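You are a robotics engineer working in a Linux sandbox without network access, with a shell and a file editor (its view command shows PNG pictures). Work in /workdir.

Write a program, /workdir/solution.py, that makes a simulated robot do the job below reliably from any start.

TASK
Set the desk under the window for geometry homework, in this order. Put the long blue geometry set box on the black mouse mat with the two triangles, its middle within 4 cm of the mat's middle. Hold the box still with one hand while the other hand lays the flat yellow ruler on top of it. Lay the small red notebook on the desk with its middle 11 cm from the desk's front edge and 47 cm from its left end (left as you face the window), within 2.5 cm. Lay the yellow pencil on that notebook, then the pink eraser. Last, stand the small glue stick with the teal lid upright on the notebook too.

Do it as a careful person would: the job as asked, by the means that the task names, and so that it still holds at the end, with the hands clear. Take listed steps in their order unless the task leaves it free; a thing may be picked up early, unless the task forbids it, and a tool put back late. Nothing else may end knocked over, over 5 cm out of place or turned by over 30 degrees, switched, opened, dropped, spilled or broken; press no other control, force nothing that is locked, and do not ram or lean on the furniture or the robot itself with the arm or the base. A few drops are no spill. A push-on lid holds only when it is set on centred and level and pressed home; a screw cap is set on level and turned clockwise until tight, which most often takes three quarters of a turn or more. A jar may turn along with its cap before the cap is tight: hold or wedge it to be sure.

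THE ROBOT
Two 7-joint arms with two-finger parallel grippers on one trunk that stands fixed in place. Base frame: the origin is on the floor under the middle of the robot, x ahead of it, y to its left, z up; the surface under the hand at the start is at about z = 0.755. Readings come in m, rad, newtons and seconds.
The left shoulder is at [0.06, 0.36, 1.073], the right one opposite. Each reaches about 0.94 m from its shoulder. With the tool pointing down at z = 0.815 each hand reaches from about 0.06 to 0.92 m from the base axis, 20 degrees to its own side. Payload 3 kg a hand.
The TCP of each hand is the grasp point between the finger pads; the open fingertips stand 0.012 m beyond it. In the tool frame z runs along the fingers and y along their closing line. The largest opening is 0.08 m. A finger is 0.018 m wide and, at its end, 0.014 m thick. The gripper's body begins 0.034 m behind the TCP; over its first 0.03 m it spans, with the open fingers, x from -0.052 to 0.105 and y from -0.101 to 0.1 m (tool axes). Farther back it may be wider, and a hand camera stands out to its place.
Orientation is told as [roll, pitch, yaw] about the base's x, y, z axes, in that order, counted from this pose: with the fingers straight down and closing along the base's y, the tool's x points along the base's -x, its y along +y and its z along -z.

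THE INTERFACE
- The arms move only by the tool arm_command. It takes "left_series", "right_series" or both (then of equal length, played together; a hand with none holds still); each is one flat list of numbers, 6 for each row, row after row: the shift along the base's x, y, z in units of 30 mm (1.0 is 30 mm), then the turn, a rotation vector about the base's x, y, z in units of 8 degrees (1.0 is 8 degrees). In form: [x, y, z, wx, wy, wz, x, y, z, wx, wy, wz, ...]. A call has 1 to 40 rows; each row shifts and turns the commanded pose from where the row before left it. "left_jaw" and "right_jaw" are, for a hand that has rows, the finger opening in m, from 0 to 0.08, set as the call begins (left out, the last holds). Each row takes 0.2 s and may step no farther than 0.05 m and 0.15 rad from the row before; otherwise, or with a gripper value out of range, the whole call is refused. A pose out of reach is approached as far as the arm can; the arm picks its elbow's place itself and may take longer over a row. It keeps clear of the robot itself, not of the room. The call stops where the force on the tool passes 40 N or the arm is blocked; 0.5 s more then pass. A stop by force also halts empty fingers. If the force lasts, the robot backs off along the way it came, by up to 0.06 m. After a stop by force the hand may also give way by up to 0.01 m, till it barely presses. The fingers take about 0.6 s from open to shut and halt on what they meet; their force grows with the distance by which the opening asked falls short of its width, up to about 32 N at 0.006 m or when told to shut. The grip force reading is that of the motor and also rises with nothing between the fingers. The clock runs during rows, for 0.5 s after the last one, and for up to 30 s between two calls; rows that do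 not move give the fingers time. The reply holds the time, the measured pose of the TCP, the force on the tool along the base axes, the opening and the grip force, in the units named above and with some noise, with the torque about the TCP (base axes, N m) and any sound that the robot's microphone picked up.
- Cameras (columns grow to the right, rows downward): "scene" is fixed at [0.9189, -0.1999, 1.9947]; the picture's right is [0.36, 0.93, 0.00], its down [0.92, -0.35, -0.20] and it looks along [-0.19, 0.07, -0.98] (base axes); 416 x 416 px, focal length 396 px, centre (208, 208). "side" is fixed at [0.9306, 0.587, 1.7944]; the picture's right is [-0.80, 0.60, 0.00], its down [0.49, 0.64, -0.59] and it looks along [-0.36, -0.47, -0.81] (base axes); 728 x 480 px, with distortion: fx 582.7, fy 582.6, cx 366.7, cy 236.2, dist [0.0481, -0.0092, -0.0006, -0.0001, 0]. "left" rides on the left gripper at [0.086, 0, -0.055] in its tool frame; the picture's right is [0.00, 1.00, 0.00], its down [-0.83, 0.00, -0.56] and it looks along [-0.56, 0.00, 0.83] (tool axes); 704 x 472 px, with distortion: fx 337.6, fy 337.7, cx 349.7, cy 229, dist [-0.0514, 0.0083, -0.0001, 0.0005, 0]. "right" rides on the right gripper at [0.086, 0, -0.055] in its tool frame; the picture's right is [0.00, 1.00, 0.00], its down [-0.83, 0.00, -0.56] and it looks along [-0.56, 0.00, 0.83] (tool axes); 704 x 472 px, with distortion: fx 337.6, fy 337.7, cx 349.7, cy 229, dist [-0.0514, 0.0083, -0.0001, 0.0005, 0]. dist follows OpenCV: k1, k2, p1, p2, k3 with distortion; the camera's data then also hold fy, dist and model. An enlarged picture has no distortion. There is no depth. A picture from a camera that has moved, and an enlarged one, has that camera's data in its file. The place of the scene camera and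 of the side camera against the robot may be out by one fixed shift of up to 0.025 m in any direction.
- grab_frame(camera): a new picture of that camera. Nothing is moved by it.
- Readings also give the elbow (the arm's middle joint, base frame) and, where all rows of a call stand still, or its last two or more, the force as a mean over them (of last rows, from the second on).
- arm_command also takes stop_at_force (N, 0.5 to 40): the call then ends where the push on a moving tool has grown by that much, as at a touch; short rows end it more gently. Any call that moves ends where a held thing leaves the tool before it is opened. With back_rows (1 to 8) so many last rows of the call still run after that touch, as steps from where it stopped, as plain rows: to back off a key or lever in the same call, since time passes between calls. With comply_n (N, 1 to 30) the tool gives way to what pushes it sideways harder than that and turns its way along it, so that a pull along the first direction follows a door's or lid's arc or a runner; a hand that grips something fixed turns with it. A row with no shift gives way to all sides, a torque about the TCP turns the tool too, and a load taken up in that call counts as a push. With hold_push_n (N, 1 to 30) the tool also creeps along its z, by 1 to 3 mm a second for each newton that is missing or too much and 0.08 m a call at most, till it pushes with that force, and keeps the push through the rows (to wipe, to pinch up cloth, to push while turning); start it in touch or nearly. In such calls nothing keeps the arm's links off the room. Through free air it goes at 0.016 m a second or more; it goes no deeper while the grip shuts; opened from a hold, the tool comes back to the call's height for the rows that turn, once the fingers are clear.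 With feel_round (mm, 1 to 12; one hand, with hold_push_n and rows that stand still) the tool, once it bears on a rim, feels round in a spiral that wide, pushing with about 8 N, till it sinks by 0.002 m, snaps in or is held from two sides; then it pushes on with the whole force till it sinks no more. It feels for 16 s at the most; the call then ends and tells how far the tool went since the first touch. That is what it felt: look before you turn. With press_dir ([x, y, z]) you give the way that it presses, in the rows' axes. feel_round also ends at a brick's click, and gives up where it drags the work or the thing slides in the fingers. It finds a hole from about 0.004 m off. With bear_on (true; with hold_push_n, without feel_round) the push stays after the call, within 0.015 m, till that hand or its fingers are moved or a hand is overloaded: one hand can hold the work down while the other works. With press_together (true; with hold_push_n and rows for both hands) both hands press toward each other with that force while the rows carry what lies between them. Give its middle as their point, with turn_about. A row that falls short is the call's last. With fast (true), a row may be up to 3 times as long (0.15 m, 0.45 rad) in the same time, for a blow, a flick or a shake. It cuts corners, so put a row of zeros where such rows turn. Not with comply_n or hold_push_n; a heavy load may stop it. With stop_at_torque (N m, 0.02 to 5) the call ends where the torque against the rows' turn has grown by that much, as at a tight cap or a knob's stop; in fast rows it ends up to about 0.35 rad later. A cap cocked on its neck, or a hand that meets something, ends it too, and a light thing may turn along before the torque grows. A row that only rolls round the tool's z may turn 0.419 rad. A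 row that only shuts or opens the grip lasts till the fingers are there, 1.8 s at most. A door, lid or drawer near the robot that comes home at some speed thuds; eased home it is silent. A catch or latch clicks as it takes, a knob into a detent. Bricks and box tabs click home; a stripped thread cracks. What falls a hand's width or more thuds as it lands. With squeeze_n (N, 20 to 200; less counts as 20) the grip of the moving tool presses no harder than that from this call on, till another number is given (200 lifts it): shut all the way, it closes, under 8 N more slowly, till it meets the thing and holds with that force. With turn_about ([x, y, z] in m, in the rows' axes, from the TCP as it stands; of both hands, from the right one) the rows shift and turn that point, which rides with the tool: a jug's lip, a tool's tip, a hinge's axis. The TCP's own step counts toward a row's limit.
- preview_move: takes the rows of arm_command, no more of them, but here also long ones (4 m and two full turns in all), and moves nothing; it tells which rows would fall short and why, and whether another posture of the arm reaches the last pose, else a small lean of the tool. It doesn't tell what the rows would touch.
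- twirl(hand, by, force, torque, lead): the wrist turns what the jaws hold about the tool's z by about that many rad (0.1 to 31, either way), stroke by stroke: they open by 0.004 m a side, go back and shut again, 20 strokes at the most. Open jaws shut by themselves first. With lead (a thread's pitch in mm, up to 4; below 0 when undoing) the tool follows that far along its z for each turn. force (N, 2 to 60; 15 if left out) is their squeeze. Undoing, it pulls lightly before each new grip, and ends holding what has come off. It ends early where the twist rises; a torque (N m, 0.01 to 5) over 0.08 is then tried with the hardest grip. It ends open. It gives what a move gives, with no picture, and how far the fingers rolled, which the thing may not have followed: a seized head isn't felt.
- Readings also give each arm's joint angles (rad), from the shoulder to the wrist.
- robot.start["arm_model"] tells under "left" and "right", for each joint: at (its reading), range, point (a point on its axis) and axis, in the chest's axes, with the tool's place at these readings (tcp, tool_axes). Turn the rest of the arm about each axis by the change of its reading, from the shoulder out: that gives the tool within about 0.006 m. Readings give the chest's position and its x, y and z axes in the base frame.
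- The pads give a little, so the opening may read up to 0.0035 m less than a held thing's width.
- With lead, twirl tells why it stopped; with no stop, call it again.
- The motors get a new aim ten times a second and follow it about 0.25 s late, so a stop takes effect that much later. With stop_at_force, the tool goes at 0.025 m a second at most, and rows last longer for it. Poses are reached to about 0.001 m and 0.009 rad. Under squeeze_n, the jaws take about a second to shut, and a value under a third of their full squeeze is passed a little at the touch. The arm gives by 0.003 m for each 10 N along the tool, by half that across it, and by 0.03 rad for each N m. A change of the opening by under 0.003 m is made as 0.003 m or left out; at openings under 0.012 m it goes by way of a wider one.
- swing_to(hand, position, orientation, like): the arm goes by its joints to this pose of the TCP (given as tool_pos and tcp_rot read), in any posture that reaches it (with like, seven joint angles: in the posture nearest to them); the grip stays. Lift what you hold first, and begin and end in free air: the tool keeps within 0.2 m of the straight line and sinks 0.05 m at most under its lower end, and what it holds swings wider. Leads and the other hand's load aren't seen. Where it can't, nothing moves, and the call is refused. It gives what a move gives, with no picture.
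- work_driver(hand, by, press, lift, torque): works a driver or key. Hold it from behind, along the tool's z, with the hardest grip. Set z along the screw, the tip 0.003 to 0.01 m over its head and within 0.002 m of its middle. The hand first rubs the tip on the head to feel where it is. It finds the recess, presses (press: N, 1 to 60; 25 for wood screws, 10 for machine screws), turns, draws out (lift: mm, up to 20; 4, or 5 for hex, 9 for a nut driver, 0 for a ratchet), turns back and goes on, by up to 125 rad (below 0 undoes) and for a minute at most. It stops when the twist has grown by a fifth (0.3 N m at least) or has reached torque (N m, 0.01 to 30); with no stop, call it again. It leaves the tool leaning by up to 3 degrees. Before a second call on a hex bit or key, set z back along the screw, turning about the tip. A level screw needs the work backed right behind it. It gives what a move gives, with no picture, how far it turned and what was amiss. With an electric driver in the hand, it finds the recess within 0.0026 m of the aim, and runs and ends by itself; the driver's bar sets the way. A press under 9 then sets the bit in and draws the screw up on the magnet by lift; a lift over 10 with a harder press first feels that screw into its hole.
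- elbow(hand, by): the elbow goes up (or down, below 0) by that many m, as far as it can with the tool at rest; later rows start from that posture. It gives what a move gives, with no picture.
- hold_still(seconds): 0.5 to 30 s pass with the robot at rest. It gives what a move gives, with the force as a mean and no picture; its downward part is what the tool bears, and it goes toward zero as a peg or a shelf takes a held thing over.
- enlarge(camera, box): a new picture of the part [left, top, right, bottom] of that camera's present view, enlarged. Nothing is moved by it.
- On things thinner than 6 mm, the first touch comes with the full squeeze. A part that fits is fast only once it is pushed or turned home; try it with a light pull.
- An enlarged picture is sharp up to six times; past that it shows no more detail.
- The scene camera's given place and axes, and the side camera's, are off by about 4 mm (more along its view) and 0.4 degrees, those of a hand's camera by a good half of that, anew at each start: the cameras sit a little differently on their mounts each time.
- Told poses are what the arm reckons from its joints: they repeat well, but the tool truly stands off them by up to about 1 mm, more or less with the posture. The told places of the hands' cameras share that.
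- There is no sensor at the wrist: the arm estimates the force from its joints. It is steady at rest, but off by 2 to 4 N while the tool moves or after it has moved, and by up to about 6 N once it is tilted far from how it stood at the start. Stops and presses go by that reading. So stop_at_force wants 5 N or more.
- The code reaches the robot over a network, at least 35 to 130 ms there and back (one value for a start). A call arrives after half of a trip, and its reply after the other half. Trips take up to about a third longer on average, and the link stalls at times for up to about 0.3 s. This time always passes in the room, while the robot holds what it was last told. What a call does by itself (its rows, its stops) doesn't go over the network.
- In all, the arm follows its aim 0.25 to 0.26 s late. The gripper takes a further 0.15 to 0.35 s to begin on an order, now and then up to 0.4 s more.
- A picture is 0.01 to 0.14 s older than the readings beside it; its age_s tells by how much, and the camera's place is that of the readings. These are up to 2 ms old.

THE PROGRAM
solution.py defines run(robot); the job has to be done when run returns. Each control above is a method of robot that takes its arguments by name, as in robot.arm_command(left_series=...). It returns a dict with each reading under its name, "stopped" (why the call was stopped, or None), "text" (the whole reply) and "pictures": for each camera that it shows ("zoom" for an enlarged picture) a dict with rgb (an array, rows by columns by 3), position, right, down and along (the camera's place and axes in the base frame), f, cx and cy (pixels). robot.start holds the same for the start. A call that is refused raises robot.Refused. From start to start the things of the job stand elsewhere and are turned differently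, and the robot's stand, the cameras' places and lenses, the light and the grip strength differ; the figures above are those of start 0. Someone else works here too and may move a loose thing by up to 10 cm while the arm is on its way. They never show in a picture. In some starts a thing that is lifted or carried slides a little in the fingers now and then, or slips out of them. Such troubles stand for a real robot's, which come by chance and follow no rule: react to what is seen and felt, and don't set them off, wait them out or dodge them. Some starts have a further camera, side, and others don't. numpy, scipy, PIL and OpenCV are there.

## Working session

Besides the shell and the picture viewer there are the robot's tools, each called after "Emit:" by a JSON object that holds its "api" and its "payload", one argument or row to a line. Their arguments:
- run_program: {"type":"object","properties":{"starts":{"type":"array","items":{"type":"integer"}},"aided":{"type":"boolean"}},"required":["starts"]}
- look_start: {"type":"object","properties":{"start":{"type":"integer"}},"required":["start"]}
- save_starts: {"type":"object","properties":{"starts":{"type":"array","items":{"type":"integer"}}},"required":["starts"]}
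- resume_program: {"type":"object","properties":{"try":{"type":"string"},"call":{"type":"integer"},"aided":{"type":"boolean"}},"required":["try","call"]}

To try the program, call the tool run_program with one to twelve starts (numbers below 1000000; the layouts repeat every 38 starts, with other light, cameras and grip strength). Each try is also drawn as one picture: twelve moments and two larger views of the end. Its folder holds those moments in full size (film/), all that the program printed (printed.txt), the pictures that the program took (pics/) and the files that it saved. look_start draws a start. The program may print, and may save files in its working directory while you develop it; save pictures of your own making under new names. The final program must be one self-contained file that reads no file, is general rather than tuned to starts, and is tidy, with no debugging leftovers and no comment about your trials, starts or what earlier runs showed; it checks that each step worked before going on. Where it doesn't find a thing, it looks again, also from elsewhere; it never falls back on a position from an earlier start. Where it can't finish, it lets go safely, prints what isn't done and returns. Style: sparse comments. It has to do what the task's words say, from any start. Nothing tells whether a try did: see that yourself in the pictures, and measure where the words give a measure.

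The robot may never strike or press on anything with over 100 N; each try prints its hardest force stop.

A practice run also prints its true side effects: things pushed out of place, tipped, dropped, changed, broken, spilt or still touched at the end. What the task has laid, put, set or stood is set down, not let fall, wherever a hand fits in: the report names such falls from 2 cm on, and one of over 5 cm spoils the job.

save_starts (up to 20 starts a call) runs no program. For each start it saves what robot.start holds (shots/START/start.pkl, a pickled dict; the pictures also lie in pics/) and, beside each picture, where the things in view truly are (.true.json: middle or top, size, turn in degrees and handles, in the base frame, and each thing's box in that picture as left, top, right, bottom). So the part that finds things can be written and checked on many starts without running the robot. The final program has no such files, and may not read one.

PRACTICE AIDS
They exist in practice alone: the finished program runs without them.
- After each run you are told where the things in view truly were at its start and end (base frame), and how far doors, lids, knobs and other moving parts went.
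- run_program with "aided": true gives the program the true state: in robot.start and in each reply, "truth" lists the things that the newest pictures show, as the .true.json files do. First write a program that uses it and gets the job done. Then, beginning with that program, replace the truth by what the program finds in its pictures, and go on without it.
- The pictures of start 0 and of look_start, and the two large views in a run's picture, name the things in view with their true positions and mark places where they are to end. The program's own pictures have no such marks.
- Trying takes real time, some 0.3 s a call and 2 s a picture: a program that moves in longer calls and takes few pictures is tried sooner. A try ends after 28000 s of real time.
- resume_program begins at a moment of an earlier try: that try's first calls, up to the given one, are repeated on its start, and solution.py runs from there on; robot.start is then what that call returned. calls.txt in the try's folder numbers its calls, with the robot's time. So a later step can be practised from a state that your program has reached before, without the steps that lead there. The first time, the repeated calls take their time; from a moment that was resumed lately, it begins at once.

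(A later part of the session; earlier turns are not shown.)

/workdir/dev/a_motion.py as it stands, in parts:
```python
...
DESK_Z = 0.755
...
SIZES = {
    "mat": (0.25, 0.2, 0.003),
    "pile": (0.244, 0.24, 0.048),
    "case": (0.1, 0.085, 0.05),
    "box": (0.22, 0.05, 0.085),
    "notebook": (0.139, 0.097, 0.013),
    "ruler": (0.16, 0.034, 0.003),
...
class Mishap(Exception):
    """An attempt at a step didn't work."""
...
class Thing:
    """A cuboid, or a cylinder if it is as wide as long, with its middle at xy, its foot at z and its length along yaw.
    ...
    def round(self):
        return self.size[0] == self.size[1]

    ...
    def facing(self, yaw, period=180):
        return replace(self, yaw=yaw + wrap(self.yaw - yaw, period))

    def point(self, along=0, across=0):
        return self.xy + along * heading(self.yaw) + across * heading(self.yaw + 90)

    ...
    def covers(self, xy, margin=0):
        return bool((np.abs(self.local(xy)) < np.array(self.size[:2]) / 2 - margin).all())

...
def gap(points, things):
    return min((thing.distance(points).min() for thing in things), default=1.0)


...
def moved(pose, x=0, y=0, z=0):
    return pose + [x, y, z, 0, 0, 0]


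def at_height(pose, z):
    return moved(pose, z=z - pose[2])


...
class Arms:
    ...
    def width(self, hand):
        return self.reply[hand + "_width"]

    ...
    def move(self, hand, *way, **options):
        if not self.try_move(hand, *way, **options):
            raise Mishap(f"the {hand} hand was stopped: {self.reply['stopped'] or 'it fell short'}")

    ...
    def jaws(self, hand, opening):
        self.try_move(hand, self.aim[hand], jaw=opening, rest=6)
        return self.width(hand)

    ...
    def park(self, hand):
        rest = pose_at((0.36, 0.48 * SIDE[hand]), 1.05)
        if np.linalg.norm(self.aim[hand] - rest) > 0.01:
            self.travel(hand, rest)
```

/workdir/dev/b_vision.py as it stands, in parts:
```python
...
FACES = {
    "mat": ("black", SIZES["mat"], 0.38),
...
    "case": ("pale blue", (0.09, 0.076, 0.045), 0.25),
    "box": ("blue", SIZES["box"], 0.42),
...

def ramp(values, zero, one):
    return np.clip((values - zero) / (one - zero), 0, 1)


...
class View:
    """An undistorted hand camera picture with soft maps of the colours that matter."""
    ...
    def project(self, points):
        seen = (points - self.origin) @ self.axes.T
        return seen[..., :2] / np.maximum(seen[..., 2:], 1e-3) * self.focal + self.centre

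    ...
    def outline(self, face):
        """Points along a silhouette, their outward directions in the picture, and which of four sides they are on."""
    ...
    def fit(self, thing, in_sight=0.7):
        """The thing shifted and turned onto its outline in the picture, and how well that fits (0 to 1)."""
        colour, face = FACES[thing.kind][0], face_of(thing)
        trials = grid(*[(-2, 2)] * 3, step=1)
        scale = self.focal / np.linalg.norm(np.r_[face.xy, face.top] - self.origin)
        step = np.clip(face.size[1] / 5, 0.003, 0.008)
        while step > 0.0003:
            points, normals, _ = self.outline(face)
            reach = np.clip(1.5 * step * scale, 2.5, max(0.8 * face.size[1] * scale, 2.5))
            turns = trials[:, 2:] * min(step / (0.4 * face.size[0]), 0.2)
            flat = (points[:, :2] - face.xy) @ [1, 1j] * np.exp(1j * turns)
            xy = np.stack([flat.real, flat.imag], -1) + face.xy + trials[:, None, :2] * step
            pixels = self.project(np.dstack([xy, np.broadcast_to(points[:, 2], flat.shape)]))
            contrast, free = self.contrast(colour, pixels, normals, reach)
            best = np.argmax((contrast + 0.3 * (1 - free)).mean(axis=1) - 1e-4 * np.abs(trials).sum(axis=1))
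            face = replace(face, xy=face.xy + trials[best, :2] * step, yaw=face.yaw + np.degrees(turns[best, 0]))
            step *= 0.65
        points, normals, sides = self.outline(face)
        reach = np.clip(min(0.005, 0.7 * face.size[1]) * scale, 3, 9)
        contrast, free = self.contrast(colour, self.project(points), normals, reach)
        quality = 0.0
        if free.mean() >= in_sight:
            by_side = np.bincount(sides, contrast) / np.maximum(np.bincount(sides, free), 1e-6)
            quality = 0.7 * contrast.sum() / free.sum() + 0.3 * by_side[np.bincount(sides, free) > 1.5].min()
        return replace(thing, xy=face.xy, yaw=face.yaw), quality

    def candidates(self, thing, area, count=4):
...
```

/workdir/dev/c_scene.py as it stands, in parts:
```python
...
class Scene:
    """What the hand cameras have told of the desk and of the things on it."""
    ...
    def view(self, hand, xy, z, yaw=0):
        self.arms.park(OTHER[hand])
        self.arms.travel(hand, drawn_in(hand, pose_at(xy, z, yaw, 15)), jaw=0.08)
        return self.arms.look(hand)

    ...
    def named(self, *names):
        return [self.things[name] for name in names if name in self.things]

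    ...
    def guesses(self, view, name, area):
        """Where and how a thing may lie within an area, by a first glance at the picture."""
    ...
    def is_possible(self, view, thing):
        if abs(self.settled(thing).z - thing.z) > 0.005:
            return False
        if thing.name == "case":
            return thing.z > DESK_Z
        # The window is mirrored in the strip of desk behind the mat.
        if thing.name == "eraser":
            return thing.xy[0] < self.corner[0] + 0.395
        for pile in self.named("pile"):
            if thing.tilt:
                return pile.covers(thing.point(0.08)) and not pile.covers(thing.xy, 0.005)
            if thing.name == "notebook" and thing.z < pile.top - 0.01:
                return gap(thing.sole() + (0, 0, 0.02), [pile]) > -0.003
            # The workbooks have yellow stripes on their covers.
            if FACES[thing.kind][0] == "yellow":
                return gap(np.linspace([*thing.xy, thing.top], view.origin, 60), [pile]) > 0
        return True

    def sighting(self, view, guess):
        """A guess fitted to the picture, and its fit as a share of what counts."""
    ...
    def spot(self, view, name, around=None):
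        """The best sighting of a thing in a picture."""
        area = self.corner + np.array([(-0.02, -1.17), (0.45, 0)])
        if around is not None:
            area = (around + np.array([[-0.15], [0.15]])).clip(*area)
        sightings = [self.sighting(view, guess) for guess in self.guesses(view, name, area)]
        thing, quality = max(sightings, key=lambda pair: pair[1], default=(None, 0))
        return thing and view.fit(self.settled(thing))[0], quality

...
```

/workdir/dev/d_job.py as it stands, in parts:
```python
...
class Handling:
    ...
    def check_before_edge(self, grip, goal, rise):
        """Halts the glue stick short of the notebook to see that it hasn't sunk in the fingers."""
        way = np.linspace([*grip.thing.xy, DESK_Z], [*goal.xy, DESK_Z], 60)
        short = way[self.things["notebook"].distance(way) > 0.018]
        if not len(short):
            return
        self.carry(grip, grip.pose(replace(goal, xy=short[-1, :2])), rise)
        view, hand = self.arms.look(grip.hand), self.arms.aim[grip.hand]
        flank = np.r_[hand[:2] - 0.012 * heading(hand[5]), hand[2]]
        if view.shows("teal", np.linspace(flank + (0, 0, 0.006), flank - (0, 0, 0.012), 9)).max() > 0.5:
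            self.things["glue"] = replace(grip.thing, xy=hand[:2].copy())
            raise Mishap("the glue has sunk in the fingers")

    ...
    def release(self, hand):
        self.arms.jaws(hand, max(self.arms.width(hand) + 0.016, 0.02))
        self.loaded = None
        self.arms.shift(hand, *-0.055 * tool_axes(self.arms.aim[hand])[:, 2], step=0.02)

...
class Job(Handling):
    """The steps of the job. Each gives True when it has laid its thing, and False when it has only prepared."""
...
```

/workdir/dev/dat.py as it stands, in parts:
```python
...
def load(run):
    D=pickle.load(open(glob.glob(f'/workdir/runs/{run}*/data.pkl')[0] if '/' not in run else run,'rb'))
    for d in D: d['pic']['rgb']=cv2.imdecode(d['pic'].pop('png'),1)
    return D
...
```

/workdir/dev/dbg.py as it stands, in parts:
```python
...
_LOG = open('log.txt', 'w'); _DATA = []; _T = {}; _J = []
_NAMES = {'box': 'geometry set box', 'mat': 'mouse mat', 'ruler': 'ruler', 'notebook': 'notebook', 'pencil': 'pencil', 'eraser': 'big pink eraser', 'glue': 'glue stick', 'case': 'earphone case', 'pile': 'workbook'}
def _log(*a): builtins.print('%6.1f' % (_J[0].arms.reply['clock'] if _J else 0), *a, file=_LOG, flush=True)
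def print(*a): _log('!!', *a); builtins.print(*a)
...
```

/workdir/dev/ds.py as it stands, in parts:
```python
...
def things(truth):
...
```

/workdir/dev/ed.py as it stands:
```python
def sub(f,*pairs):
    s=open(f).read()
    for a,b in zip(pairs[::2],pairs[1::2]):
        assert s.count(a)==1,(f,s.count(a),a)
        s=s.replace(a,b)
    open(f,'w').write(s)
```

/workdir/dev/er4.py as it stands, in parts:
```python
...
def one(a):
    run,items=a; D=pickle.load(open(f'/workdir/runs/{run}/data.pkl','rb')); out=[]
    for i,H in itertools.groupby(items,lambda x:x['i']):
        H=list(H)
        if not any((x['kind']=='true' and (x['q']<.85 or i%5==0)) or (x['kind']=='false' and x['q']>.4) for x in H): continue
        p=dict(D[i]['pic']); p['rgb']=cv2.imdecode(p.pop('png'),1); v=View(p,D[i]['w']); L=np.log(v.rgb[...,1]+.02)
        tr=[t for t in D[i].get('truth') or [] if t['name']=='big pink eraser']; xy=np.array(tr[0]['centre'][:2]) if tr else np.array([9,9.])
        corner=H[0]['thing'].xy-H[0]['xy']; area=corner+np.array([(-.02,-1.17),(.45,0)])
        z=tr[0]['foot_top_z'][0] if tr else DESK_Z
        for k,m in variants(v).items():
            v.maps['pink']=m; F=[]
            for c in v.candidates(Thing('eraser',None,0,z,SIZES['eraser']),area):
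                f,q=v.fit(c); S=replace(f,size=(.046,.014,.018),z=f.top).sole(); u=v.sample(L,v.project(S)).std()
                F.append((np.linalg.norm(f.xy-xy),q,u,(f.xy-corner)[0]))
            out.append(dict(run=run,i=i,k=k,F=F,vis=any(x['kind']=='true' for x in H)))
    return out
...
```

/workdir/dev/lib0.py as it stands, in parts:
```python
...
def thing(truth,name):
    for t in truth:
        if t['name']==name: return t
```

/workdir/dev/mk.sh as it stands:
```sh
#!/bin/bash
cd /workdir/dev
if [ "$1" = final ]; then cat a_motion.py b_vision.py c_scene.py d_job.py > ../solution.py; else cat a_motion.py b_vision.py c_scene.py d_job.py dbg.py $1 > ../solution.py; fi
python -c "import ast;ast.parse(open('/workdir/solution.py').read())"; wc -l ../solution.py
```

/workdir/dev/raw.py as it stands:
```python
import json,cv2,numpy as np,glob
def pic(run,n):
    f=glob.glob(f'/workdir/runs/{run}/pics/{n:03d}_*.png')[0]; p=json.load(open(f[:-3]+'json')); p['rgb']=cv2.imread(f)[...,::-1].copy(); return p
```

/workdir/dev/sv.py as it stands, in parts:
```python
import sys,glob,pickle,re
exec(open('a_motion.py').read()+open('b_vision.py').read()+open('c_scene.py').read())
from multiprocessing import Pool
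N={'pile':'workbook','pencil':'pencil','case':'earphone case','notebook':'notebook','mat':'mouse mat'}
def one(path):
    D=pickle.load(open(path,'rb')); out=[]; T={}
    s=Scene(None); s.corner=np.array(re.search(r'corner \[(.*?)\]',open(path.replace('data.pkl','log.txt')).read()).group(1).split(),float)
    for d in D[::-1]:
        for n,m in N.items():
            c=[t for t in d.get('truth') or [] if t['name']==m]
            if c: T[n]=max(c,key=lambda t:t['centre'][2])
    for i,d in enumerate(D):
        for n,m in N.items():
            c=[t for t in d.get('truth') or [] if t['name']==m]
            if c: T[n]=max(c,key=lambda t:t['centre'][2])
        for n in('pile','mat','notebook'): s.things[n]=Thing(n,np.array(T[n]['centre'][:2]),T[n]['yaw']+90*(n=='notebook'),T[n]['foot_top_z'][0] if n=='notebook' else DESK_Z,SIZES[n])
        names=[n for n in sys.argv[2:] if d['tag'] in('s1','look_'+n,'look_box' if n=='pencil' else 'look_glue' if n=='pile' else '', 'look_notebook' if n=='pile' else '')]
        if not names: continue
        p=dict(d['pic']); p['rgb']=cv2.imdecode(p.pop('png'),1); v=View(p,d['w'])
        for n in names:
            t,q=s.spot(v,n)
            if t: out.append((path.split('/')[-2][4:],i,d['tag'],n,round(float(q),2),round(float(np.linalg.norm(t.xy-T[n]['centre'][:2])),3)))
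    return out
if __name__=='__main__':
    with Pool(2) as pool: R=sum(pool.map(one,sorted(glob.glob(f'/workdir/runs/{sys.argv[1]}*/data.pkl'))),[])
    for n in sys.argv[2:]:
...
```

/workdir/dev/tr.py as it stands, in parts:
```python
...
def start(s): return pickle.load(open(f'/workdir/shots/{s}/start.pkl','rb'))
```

View /workdir/dev/m.png

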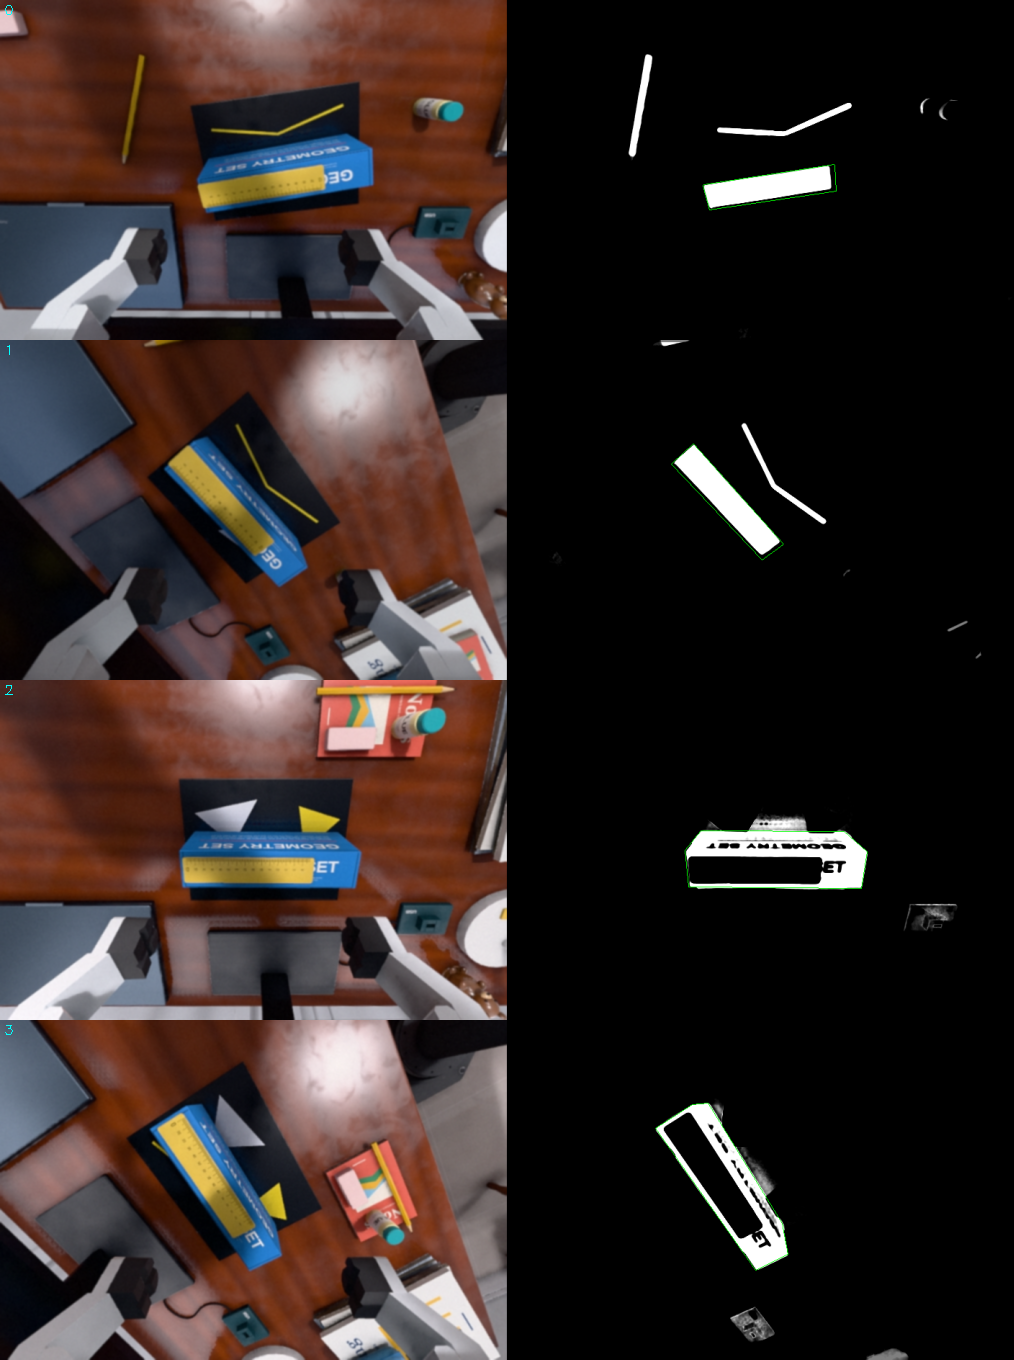

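```bash
cd /workdir/dev; python - <<'EOF'
from ed import sub
sub('b_vision.py',
'''        points, normals, sides = self.outline(face)
        reach = np.clip(min(0.005, 0.7 * face.size[1]) * scale, 3, 9)
        contrast, free = self.contrast(colour, self.project(points), normals, reach)
        quality = 0.0
        if free.mean() >= in_sight:
            by_side = np.bincount(sides, contrast) / np.maximum(np.bincount(sides, free), 1e-6)
            quality = 0.7 * contrast.sum() / free.sum() + 0.3 * by_side[np.bincount(sides, free) > 1.5].min()
        return replace(thing, xy=face.xy, yaw=face.yaw), quality
''','''        # Blur shrinks a coloured patch by a few pixels.
        quality = max(self.quality(colour, face, scale, inset, in_sight) for inset in INSETS)
        return replace(thing, xy=face.xy, yaw=face.yaw), quality

    def quality(self, colour, face, scale, inset, in_sight):
        points, normals, sides = self.outline(face)
        reach = np.clip(min(0.005, 0.7 * face.size[1]) * scale, 3, 9)
        contrast, free = self.contrast(colour, self.project(points) - inset * normals, normals, reach)
        if free.mean() < in_sight:
            return 0.0
        by_side = np.bincount(sides, contrast) / np.maximum(np.bincount(sides, free), 1e-6)
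        return 0.7 * contrast.sum() / free.sum() + 0.3 * by_side[np.bincount(sides, free) > 1.5].min()
''','''

def ramp(''','''INSETS = (0, 1.5, 3)


def ramp(''')
sub('c_scene.py',
'''        sightings = [self.sighting(view, guess) for guess in self.guesses(view, name, area)]
''','''        sightings = [self.sighting(view, guess) for guess in [*self.guesses(view, name, area), *self.named(name)]]
''',
'''                return gap(np.linspace([*thing.xy, thing.top], view.origin, 60), [pile]) > 0
''','''                return not pile.covers(thing.xy) and gap(np.linspace([*thing.xy, thing.top], view.origin, 60), [pile]) > 0
''')
EOF
sed -n 1,20p b_vision.py
cat > sv2.py <<'EOF'
import sys,glob,pickle,re
exec(open('a_motion.py').read()+open('b_vision.py').read()+open('c_scene.py').read())
from multiprocessing import Pool
N={'box':'geometry set box','mat':'mouse mat','ruler':'ruler','notebook':'notebook','pencil':'pencil','eraser':'big pink eraser','glue':'glue stick','case':'earphone case','pile':'workbook'}
BLUR=float(sys.argv[2]); 
if len(sys.argv)>3: INSETS=eval(sys.argv[3])
def one(path):
    D=pickle.load(open(path,'rb')); out=[]; T={}; rng=np.random.default_rng(0)
    s=Scene(None); s.corner=np.array(re.search(r'corner \[(.*?)\]',open(path.replace('data.pkl','log.txt')).read()).group(1).split(),float)
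    def upd(d):
        for n,m in N.items():
            c=[t for t in d.get('truth') or [] if t['name']==m]
            if c: T[n]=max(c,key=lambda t:t['centre'][2])
    for d in D[::-1]: upd(d)
    for i,d in enumerate(D):
        upd(d)
        for n in T: s.things[n]=Thing(n,np.array(T[n]['centre'][:2])+rng.uniform(-.002,.002,2),T[n]['yaw']+90*(n in('notebook','mat')),DESK_Z if n=='pile' else T[n]['foot_top_z'][0],SIZES[n])
        s.things['mat'].yaw-=90
        if d['tag']=='s1': names=list(N)
        elif d['tag'].startswith('look_'): names=[d['tag'][5:]]
        else: continue
        p=dict(d['pic']); p['rgb']=cv2.imdecode(p.pop('png'),1)
        if BLUR: p['rgb']=cv2.GaussianBlur(p['rgb'],(0,0),BLUR)
        v=View(p,d['w'])
        for n in names:
            area=s.corner+np.array([(-0.02,-1.17),(0.45,0)]); G=list(s.guesses(v,n,area))+([] if d['tag']=='s1' else s.named(n))
            S=[s.sighting(v,g) for g in G]; e=[np.linalg.norm(t.xy-T[n]['centre'][:2]) for t,q in S]; Q=[q*FACES[t.kind][2] for t,q in S]
            px=v.project(np.array(T[n]['centre'])); central=abs(px[0]-350)<170 and 60<px[1]<380
            out.append(dict(run=path.split('/')[-2][4:],i=i,tag=d['tag'],n=n,central=central,z=T[n]['centre'][2],true=max([q for q,x in zip(Q,e) if x<.02],default=0),false=max([(q,x,t.kind) for q,x,(t,_) in zip(Q,e,S) if x>.06],default=(0,0,''))))
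    return out
if __name__=='__main__':
    with Pool(2) as pool: R=sum(pool.map(one,sorted(glob.glob(f'/workdir/runs/{sys.argv[1]}*/data.pkl'))),[])
    for n in N:
        r=[x for x in R if x['n']==n]; runs=sorted({x['run'] for x in r})
        sb=sorted(max(x['true'] for x in r if x['run']==k and x['tag']=='s1') for k in runs)
        lk=sorted((round(float(x['true']),2),x['run'][5:],x['i']) for x in r if x['tag']!='s1' and x['central'])
        fl=sorted(((round(float(x['false'][0]),2),x['run'][5:],x['i'],x['false'][2][:3]) for x in r),reverse=True)
        print(f'{n:9}thr {FACES[n][2]} survey',np.round(sb[:3],2),'look',*[f'{a}({b}/{c})' for a,b,c in lk[:4]],'false',*[f'{a}({b}/{c} {d})' for a,b,c,d in fl[:3]])
EOF
(time python sv2.py '018' 0 '(0,)'; python sv2.py '018' 0) 2>&1 | grep -v "^$\|user\|sys"
```

```text
# For each thing: its colour, the size of the part at its top that has it, and the least fit that counts.
FACES = {
    "mat": ("black", SIZES["mat"], 0.38),
    "pile": ("white", (0.242, 0.238, 0.005), 0.48),
    "case": ("pale blue", (0.09, 0.076, 0.045), 0.25),
    "box": ("blue", SIZES["box"], 0.42),
    "notebook": ("red", (0.139, 0.097, 0.001), 0.38),
    "ruler": ("yellow", SIZES["ruler"], 0.58),
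    "pencil": ("yellow", (0.158, 0.008, 0.005), 0.52),
    "eraser": ("pink", (0.058, 0.025, 0.012), 0.68),
    "glue": ("teal", (0.024, 0.024, 0.007), 0.6),
    "fallen glue": ("pale", (0.062, 0.022, 0.018), 0.6),
}
INSETS = (0, 1.5, 3)


def ramp(values, zero, one):
    return np.clip((values - zero) / (one - zero), 0, 1)
box      thr 0.42 survey [0.79 0.82 0.84] look 0.59(36/34) 0.59(4/34) 0.63(1/5) 0.64(37/40) false 0.56(37/5 box) 0.55(33/7 box) 0.46(34/5 box)
mat      thr 0.38 survey [0.45 0.46 0.51] look false 0.33(34/3 mat) 0.31(4/3 mat) 0.29(37/4 mat)
ruler    thr 0.58 survey [0.89 0.91 0.91] look 0.65(1/30) 0.66(1/12) 0.7(35/30) 0.71(35/12) false 0.38(3/4 rul) 0.36(30/6 rul) 0.34(34/9 rul)
notebook thr 0.38 survey [0.83 0.84 0.85] look 0.47(4/37) 0.5(4/38) 0.56(31/31) 0.56(36/36) false 0.28(36/18 not) 0.28(35/14 not) 0.28(34/14 not)
pencil   thr 0.52 survey [0.68 0.71 0.72] look 0.62(1/19) 0.63(1/32) 0.64(1/16) 0.64(35/16) false 0.45(34/4 pen) 0.42(36/2 pen) 0.42(33/4 pen)
eraser   thr 0.68 survey [0.91 0.95 0.97] look 0.95(29/23) 0.95(29/33) 0.97(30/31) 0.97(33/25) false 0.57(36/38 era) 0.55(34/3 era) 0.53(32/3 era)
glue     thr 0.6 survey [0.91 0.93 0.94] look 0.92(1/34) 0.93(1/28) 0.96(30/42) 0.97(30/36) false 0.15(31/24 glu) 0.11(1/28 glu) 0.1(1/34 glu)
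case     thr 0.25 survey [0.44 0.44 0.45] look false 0.14(4/2 cas) 0.0(4/4 cas) 0.0(4/3 cas)
pile     thr 0.48 survey [0.69 0.69 0.72] look false 0.28(31/2 pil) 0.27(36/2 pil) 0.27(32/2 pil)
real	1m16.893s
box      thr 0.42 survey [0.82 0.88 0.93] look 0.59(36/34) 0.59(4/34) 0.64(37/40) 0.67(29/29) false 0.56(37/5 box) 0.55(33/7 box) 0.46(34/5 box)
mat      thr 0.38 survey [0.56 0.59 0.59] look false 0.33(34/3 mat) 0.32(30/5 mat) 0.31(4/3 mat)
ruler    thr 0.58 survey [0.89 0.91 0.91] look 0.8(1/30) 0.83(1/12) 0.85(35/30) 0.86(35/12) false 0.38(3/4 rul) 0.36(30/6 rul) 0.34(34/9 rul)
notebook thr 0.38 survey [0.84 0.85 0.85] look 0.47(4/37) 0.5(4/38) 0.56(31/31) 0.56(36/36) false 0.28(36/18 not) 0.28(35/14 not) 0.28(34/14 not)
pencil   thr 0.52 survey [0.68 0.71 0.72] look 0.64(1/16) 0.66(1/19) 0.67(1/32) 0.7(35/16) false 0.45(34/4 pen) 0.42(36/2 pen) 0.42(33/4 pen)
eraser   thr 0.68 survey [0.91 0.95 0.97] look 0.95(29/23) 0.95(29/33) 0.97(30/31) 0.97(33/25) false 0.57(36/38 era) 0.55(34/3 era) 0.53(32/3 era)
glue     thr 0.6 survey [0.96 0.97 0.97] look 0.99(33/30) 1.0(1/24) 1.0(1/28) 1.0(1/34) false 0.15(31/24 glu) 0.15(1/34 glu) 0.11(1/28 glu)
case     thr 0.25 survey [0.44 0.44 0.45] look false 0.14(4/2 cas) 0.0(4/4 cas) 0.0(4/3 cas)
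pile     thr 0.48 survey [0.69 0.71 0.72] look false 0.28(31/2 pil) 0.27(36/2 pil) 0.27(32/2 pil)
```

```bash
cd /workdir/dev; python sv2.py '018' 1.6; python sv2.py '01[67]' 1.6; python - <<'EOF'
exec(open('a_motion.py').read()+open('b_vision.py').read())
import raw
for r,n,t in [('019_start1004',72,Thing('ruler',np.array([.801,-.161]),-80,.843,SIZES['ruler'])),('019_start1004',74,Thing('ruler',np.array([.801,-.161]),-80,.843,SIZES['ruler']))]:
    print(View(raw.pic(r,n),.08).fit(t)[1])
EOF
```

```text
box      thr 0.42 survey [0.8  0.87 0.88] look 0.52(36/34) 0.53(4/34) 0.59(29/29) 0.59(37/40) false 0.57(33/7 box) 0.46(34/5 box) 0.46(31/5 box)
mat      thr 0.38 survey [0.44 0.44 0.54] look false 0.31(4/3 mat) 0.3(37/4 mat) 0.3(35/3 mat)
ruler    thr 0.58 survey [0.81 0.85 0.86] look 0.73(1/12) 0.73(1/30) 0.76(34/30) 0.76(35/12) false 0.37(3/4 rul) 0.34(34/9 rul) 0.34(30/6 rul)
notebook thr 0.38 survey [0.83 0.83 0.83] look 0.42(4/37) 0.43(4/38) 0.51(4/20) 0.53(31/31) false 0.28(3/14 not) 0.27(4/18 not) 0.27(36/18 not)
pencil   thr 0.52 survey [0.66 0.71 0.72] look 0.66(1/16) 0.68(1/19) 0.68(1/32) 0.68(35/16) false 0.47(33/4 pen) 0.45(29/2 pen) 0.43(4/2 pen)
eraser   thr 0.68 survey [0.89 0.97 0.98] look 0.9(30/31) 0.92(29/23) 0.92(30/41) 0.93(29/33) false 0.53(32/3 era) 0.52(34/3 era) 0.48(3/3 era)
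glue     thr 0.6 survey [0.96 0.96 0.97] look 0.82(1/28) 0.86(1/34) 0.89(30/42) 0.91(30/36) false 0.17(31/24 glu) 0.16(1/34 glu) 0.15(1/28 glu)
case     thr 0.25 survey [0.38 0.41 0.43] look false 0.0(4/4 cas) 0.0(4/3 cas) 0.0(4/2 cas)
pile     thr 0.48 survey [0.71 0.71 0.73] look false 0.28(36/2 pil) 0.28(31/2 pil) 0.27(34/2 pil)
box      thr 0.42 survey [0.88 0.92 0.92] look 0.0(27/10) 0.58(14/36) 0.58(18/33) 0.59(21/37) false 0.59(23/5 box) 0.44(18/5 box) 0.42(13/5 box)
mat      thr 0.38 survey [0.48 0.49 0.49] look false 0.35(17/3 mat) 0.31(17/10 mat) 0.3(27/3 mat)
ruler    thr 0.58 survey [0.84 0.84 0.86] look 0.65(21/15) 0.7(8/21) 0.74(8/44) 0.75(28/31) false 0.37(25/9 rul) 0.36(27/18 rul) 0.32(15/13 rul)
notebook thr 0.38 survey [0.78 0.81 0.83] look 0.48(16/32) 0.53(13/33) 0.54(22/33) 0.55(26/38) false 0.29(16/15 not) 0.28(8/23 not) 0.27(8/25 not)
pencil   thr 0.52 survey [0.6  0.6  0.63] look 0.67(17/42) 0.67(8/27) 0.68(28/33) 0.69(17/26) false 0.48(17/2 pen) 0.46(8/3 pen) 0.45(27/2 pen)
eraser   thr 0.68 survey [0.82 0.83 0.87] look 0.83(15/27) 0.89(15/37) 0.89(17/33) 0.91(17/43) false 0.61(16/5 era) 0.58(8/34 era) 0.57(21/27 era)
glue     thr 0.6 survey [0.95 0.95 0.96] look 0.82(8/48) 0.84(21/36) 0.84(24/39) 0.84(8/42) false 0.3(24/11 glu) 0.22(27/9 glu) 0.22(22/36 glu)
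case     thr 0.25 survey [0.4  0.42 0.42] look false 0.0(8/5 cas) 0.0(8/4 cas) 0.0(8/3 cas)
pile     thr 0.48 survey [0.71 0.71 0.72] look false 0.42(8/3 pil) 0.28(27/2 pil) 0.28(22/4 pil)
0.6212828318898876
0.7070877016945318
```

```bash
cd /workdir/dev; python - <<'EOF'
from ed import sub
sub('b_vision.py','SIZES["ruler"], 0.58)','SIZES["ruler"], 0.48)','(0.139, 0.097, 0.001), 0.38)','(0.139, 0.097, 0.001), 0.35)','INSETS = (0, 1.5, 3)\n','','for inset in INSETS)','for inset in (0, 1.5, 3))')
sub('c_scene.py','''                return not pile.covers(thing.xy) and gap(np.linspace([*thing.xy, thing.top], view.origin, 60), [pile]) > 0
''','''                line_of_sight = np.linspace([*thing.xy, thing.top], view.origin, 60)
                return not pile.covers(thing.xy) and gap(line_of_sight, [pile]) > 0
''')
EOF
cat > sab_drop.py <<'EOF'

_CASES = {  # box start x,y -> list of (thing, ref, along, across, dyaw, on_top)
 (0.644, -0.491): [('ruler', 'box', -0.03, 0.0, 45, 1), ('pencil', 'notebook', 0, 0.056, 0, 0)],      # 25
 (0.667, -0.53): [('ruler', 'box', -0.01, 0.008, 8, 1), ('eraser', 'notebook', -0.09, 0, 90, 0)],      # 32
 (0.685, -0.539): [('ruler', 'pencil', 0, 0.028, 0, 0), ('eraser', 'notebook', -0.068, -0.01, 0, 1)],     # 35
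 (0.637, -0.505): [('ruler', 'pencil', 0, 0.0, 35, 1), ('pencil', 'notebook', -0.07, 0, 20, 1)],      # 29
 (0.651, -0.495): [('ruler', 'box', -0.02, 0.062, 0, 0), ('eraser', 'notebook', 0, 0.02, 10, 1)],      # 21
 (0.691, -0.241): [('ruler', 'pencil', 0.02, 0.004, 3, 1), ('glue', 'notebook', 0.03, -0.067, 0, 0)],      # 23
}
_old_set_down = Job.set_down
def _sab_set_down(self, grip, goal, rise):
    todo = [c for c in self._cases if c[0] == goal.name]
    if not todo: return _old_set_down(self, grip, goal, rise)
    c = todo[0]; self._cases.remove(c); ref = self.things[c[1]].facing(90)
    bad = replace(goal, xy=ref.point(c[2], c[3]), yaw=ref.yaw + c[4], z=ref.top if c[5] else DESK_Z + .003 * (c[1] == 'box')).facing(goal.yaw)
    pose = moved(grip.pose(bad), z=.017 if goal.name != 'glue' and not (c[1] == 'box' and not c[5]) else .003 if goal.name == 'glue' else .06)
    if goal.name == 'ruler' and not (c[1] == 'box' and c[5]): self.release('left'); self.loaded = 'right'; self.arms.park('left')
    here = self.arms.aim[grip.hand]; z = max(here[2], pose[2] + .04)
    self.arms.move(grip.hand, at_height(here, z), at_height(pose, z), pose, step=.015)
    self.arms.jaws(grip.hand, self.arms.width(grip.hand) + .01); self.loaded = None
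    self.things[goal.name] = replace(self.things[goal.name], xy=pose[:2].copy())
    raise Mishap('SAB %s' % (c,))
Job.set_down = _sab_set_down
_old_init = Job.__init__
def _sab_init(self, robot):
    _old_init(self, robot)
    b = [t for t in robot.start['truth'] if t['name'] == 'geometry set box'][0]['centre']
    self._cases = list(min(_CASES.items(), key=lambda kv: np.hypot(kv[0][0] - b[0], kv[0][1] - b[1]))[1])
Job.__init__ = _sab_init
EOF
./mk.sh sab_drop.py
```

```text
1226 ../solution.py
```

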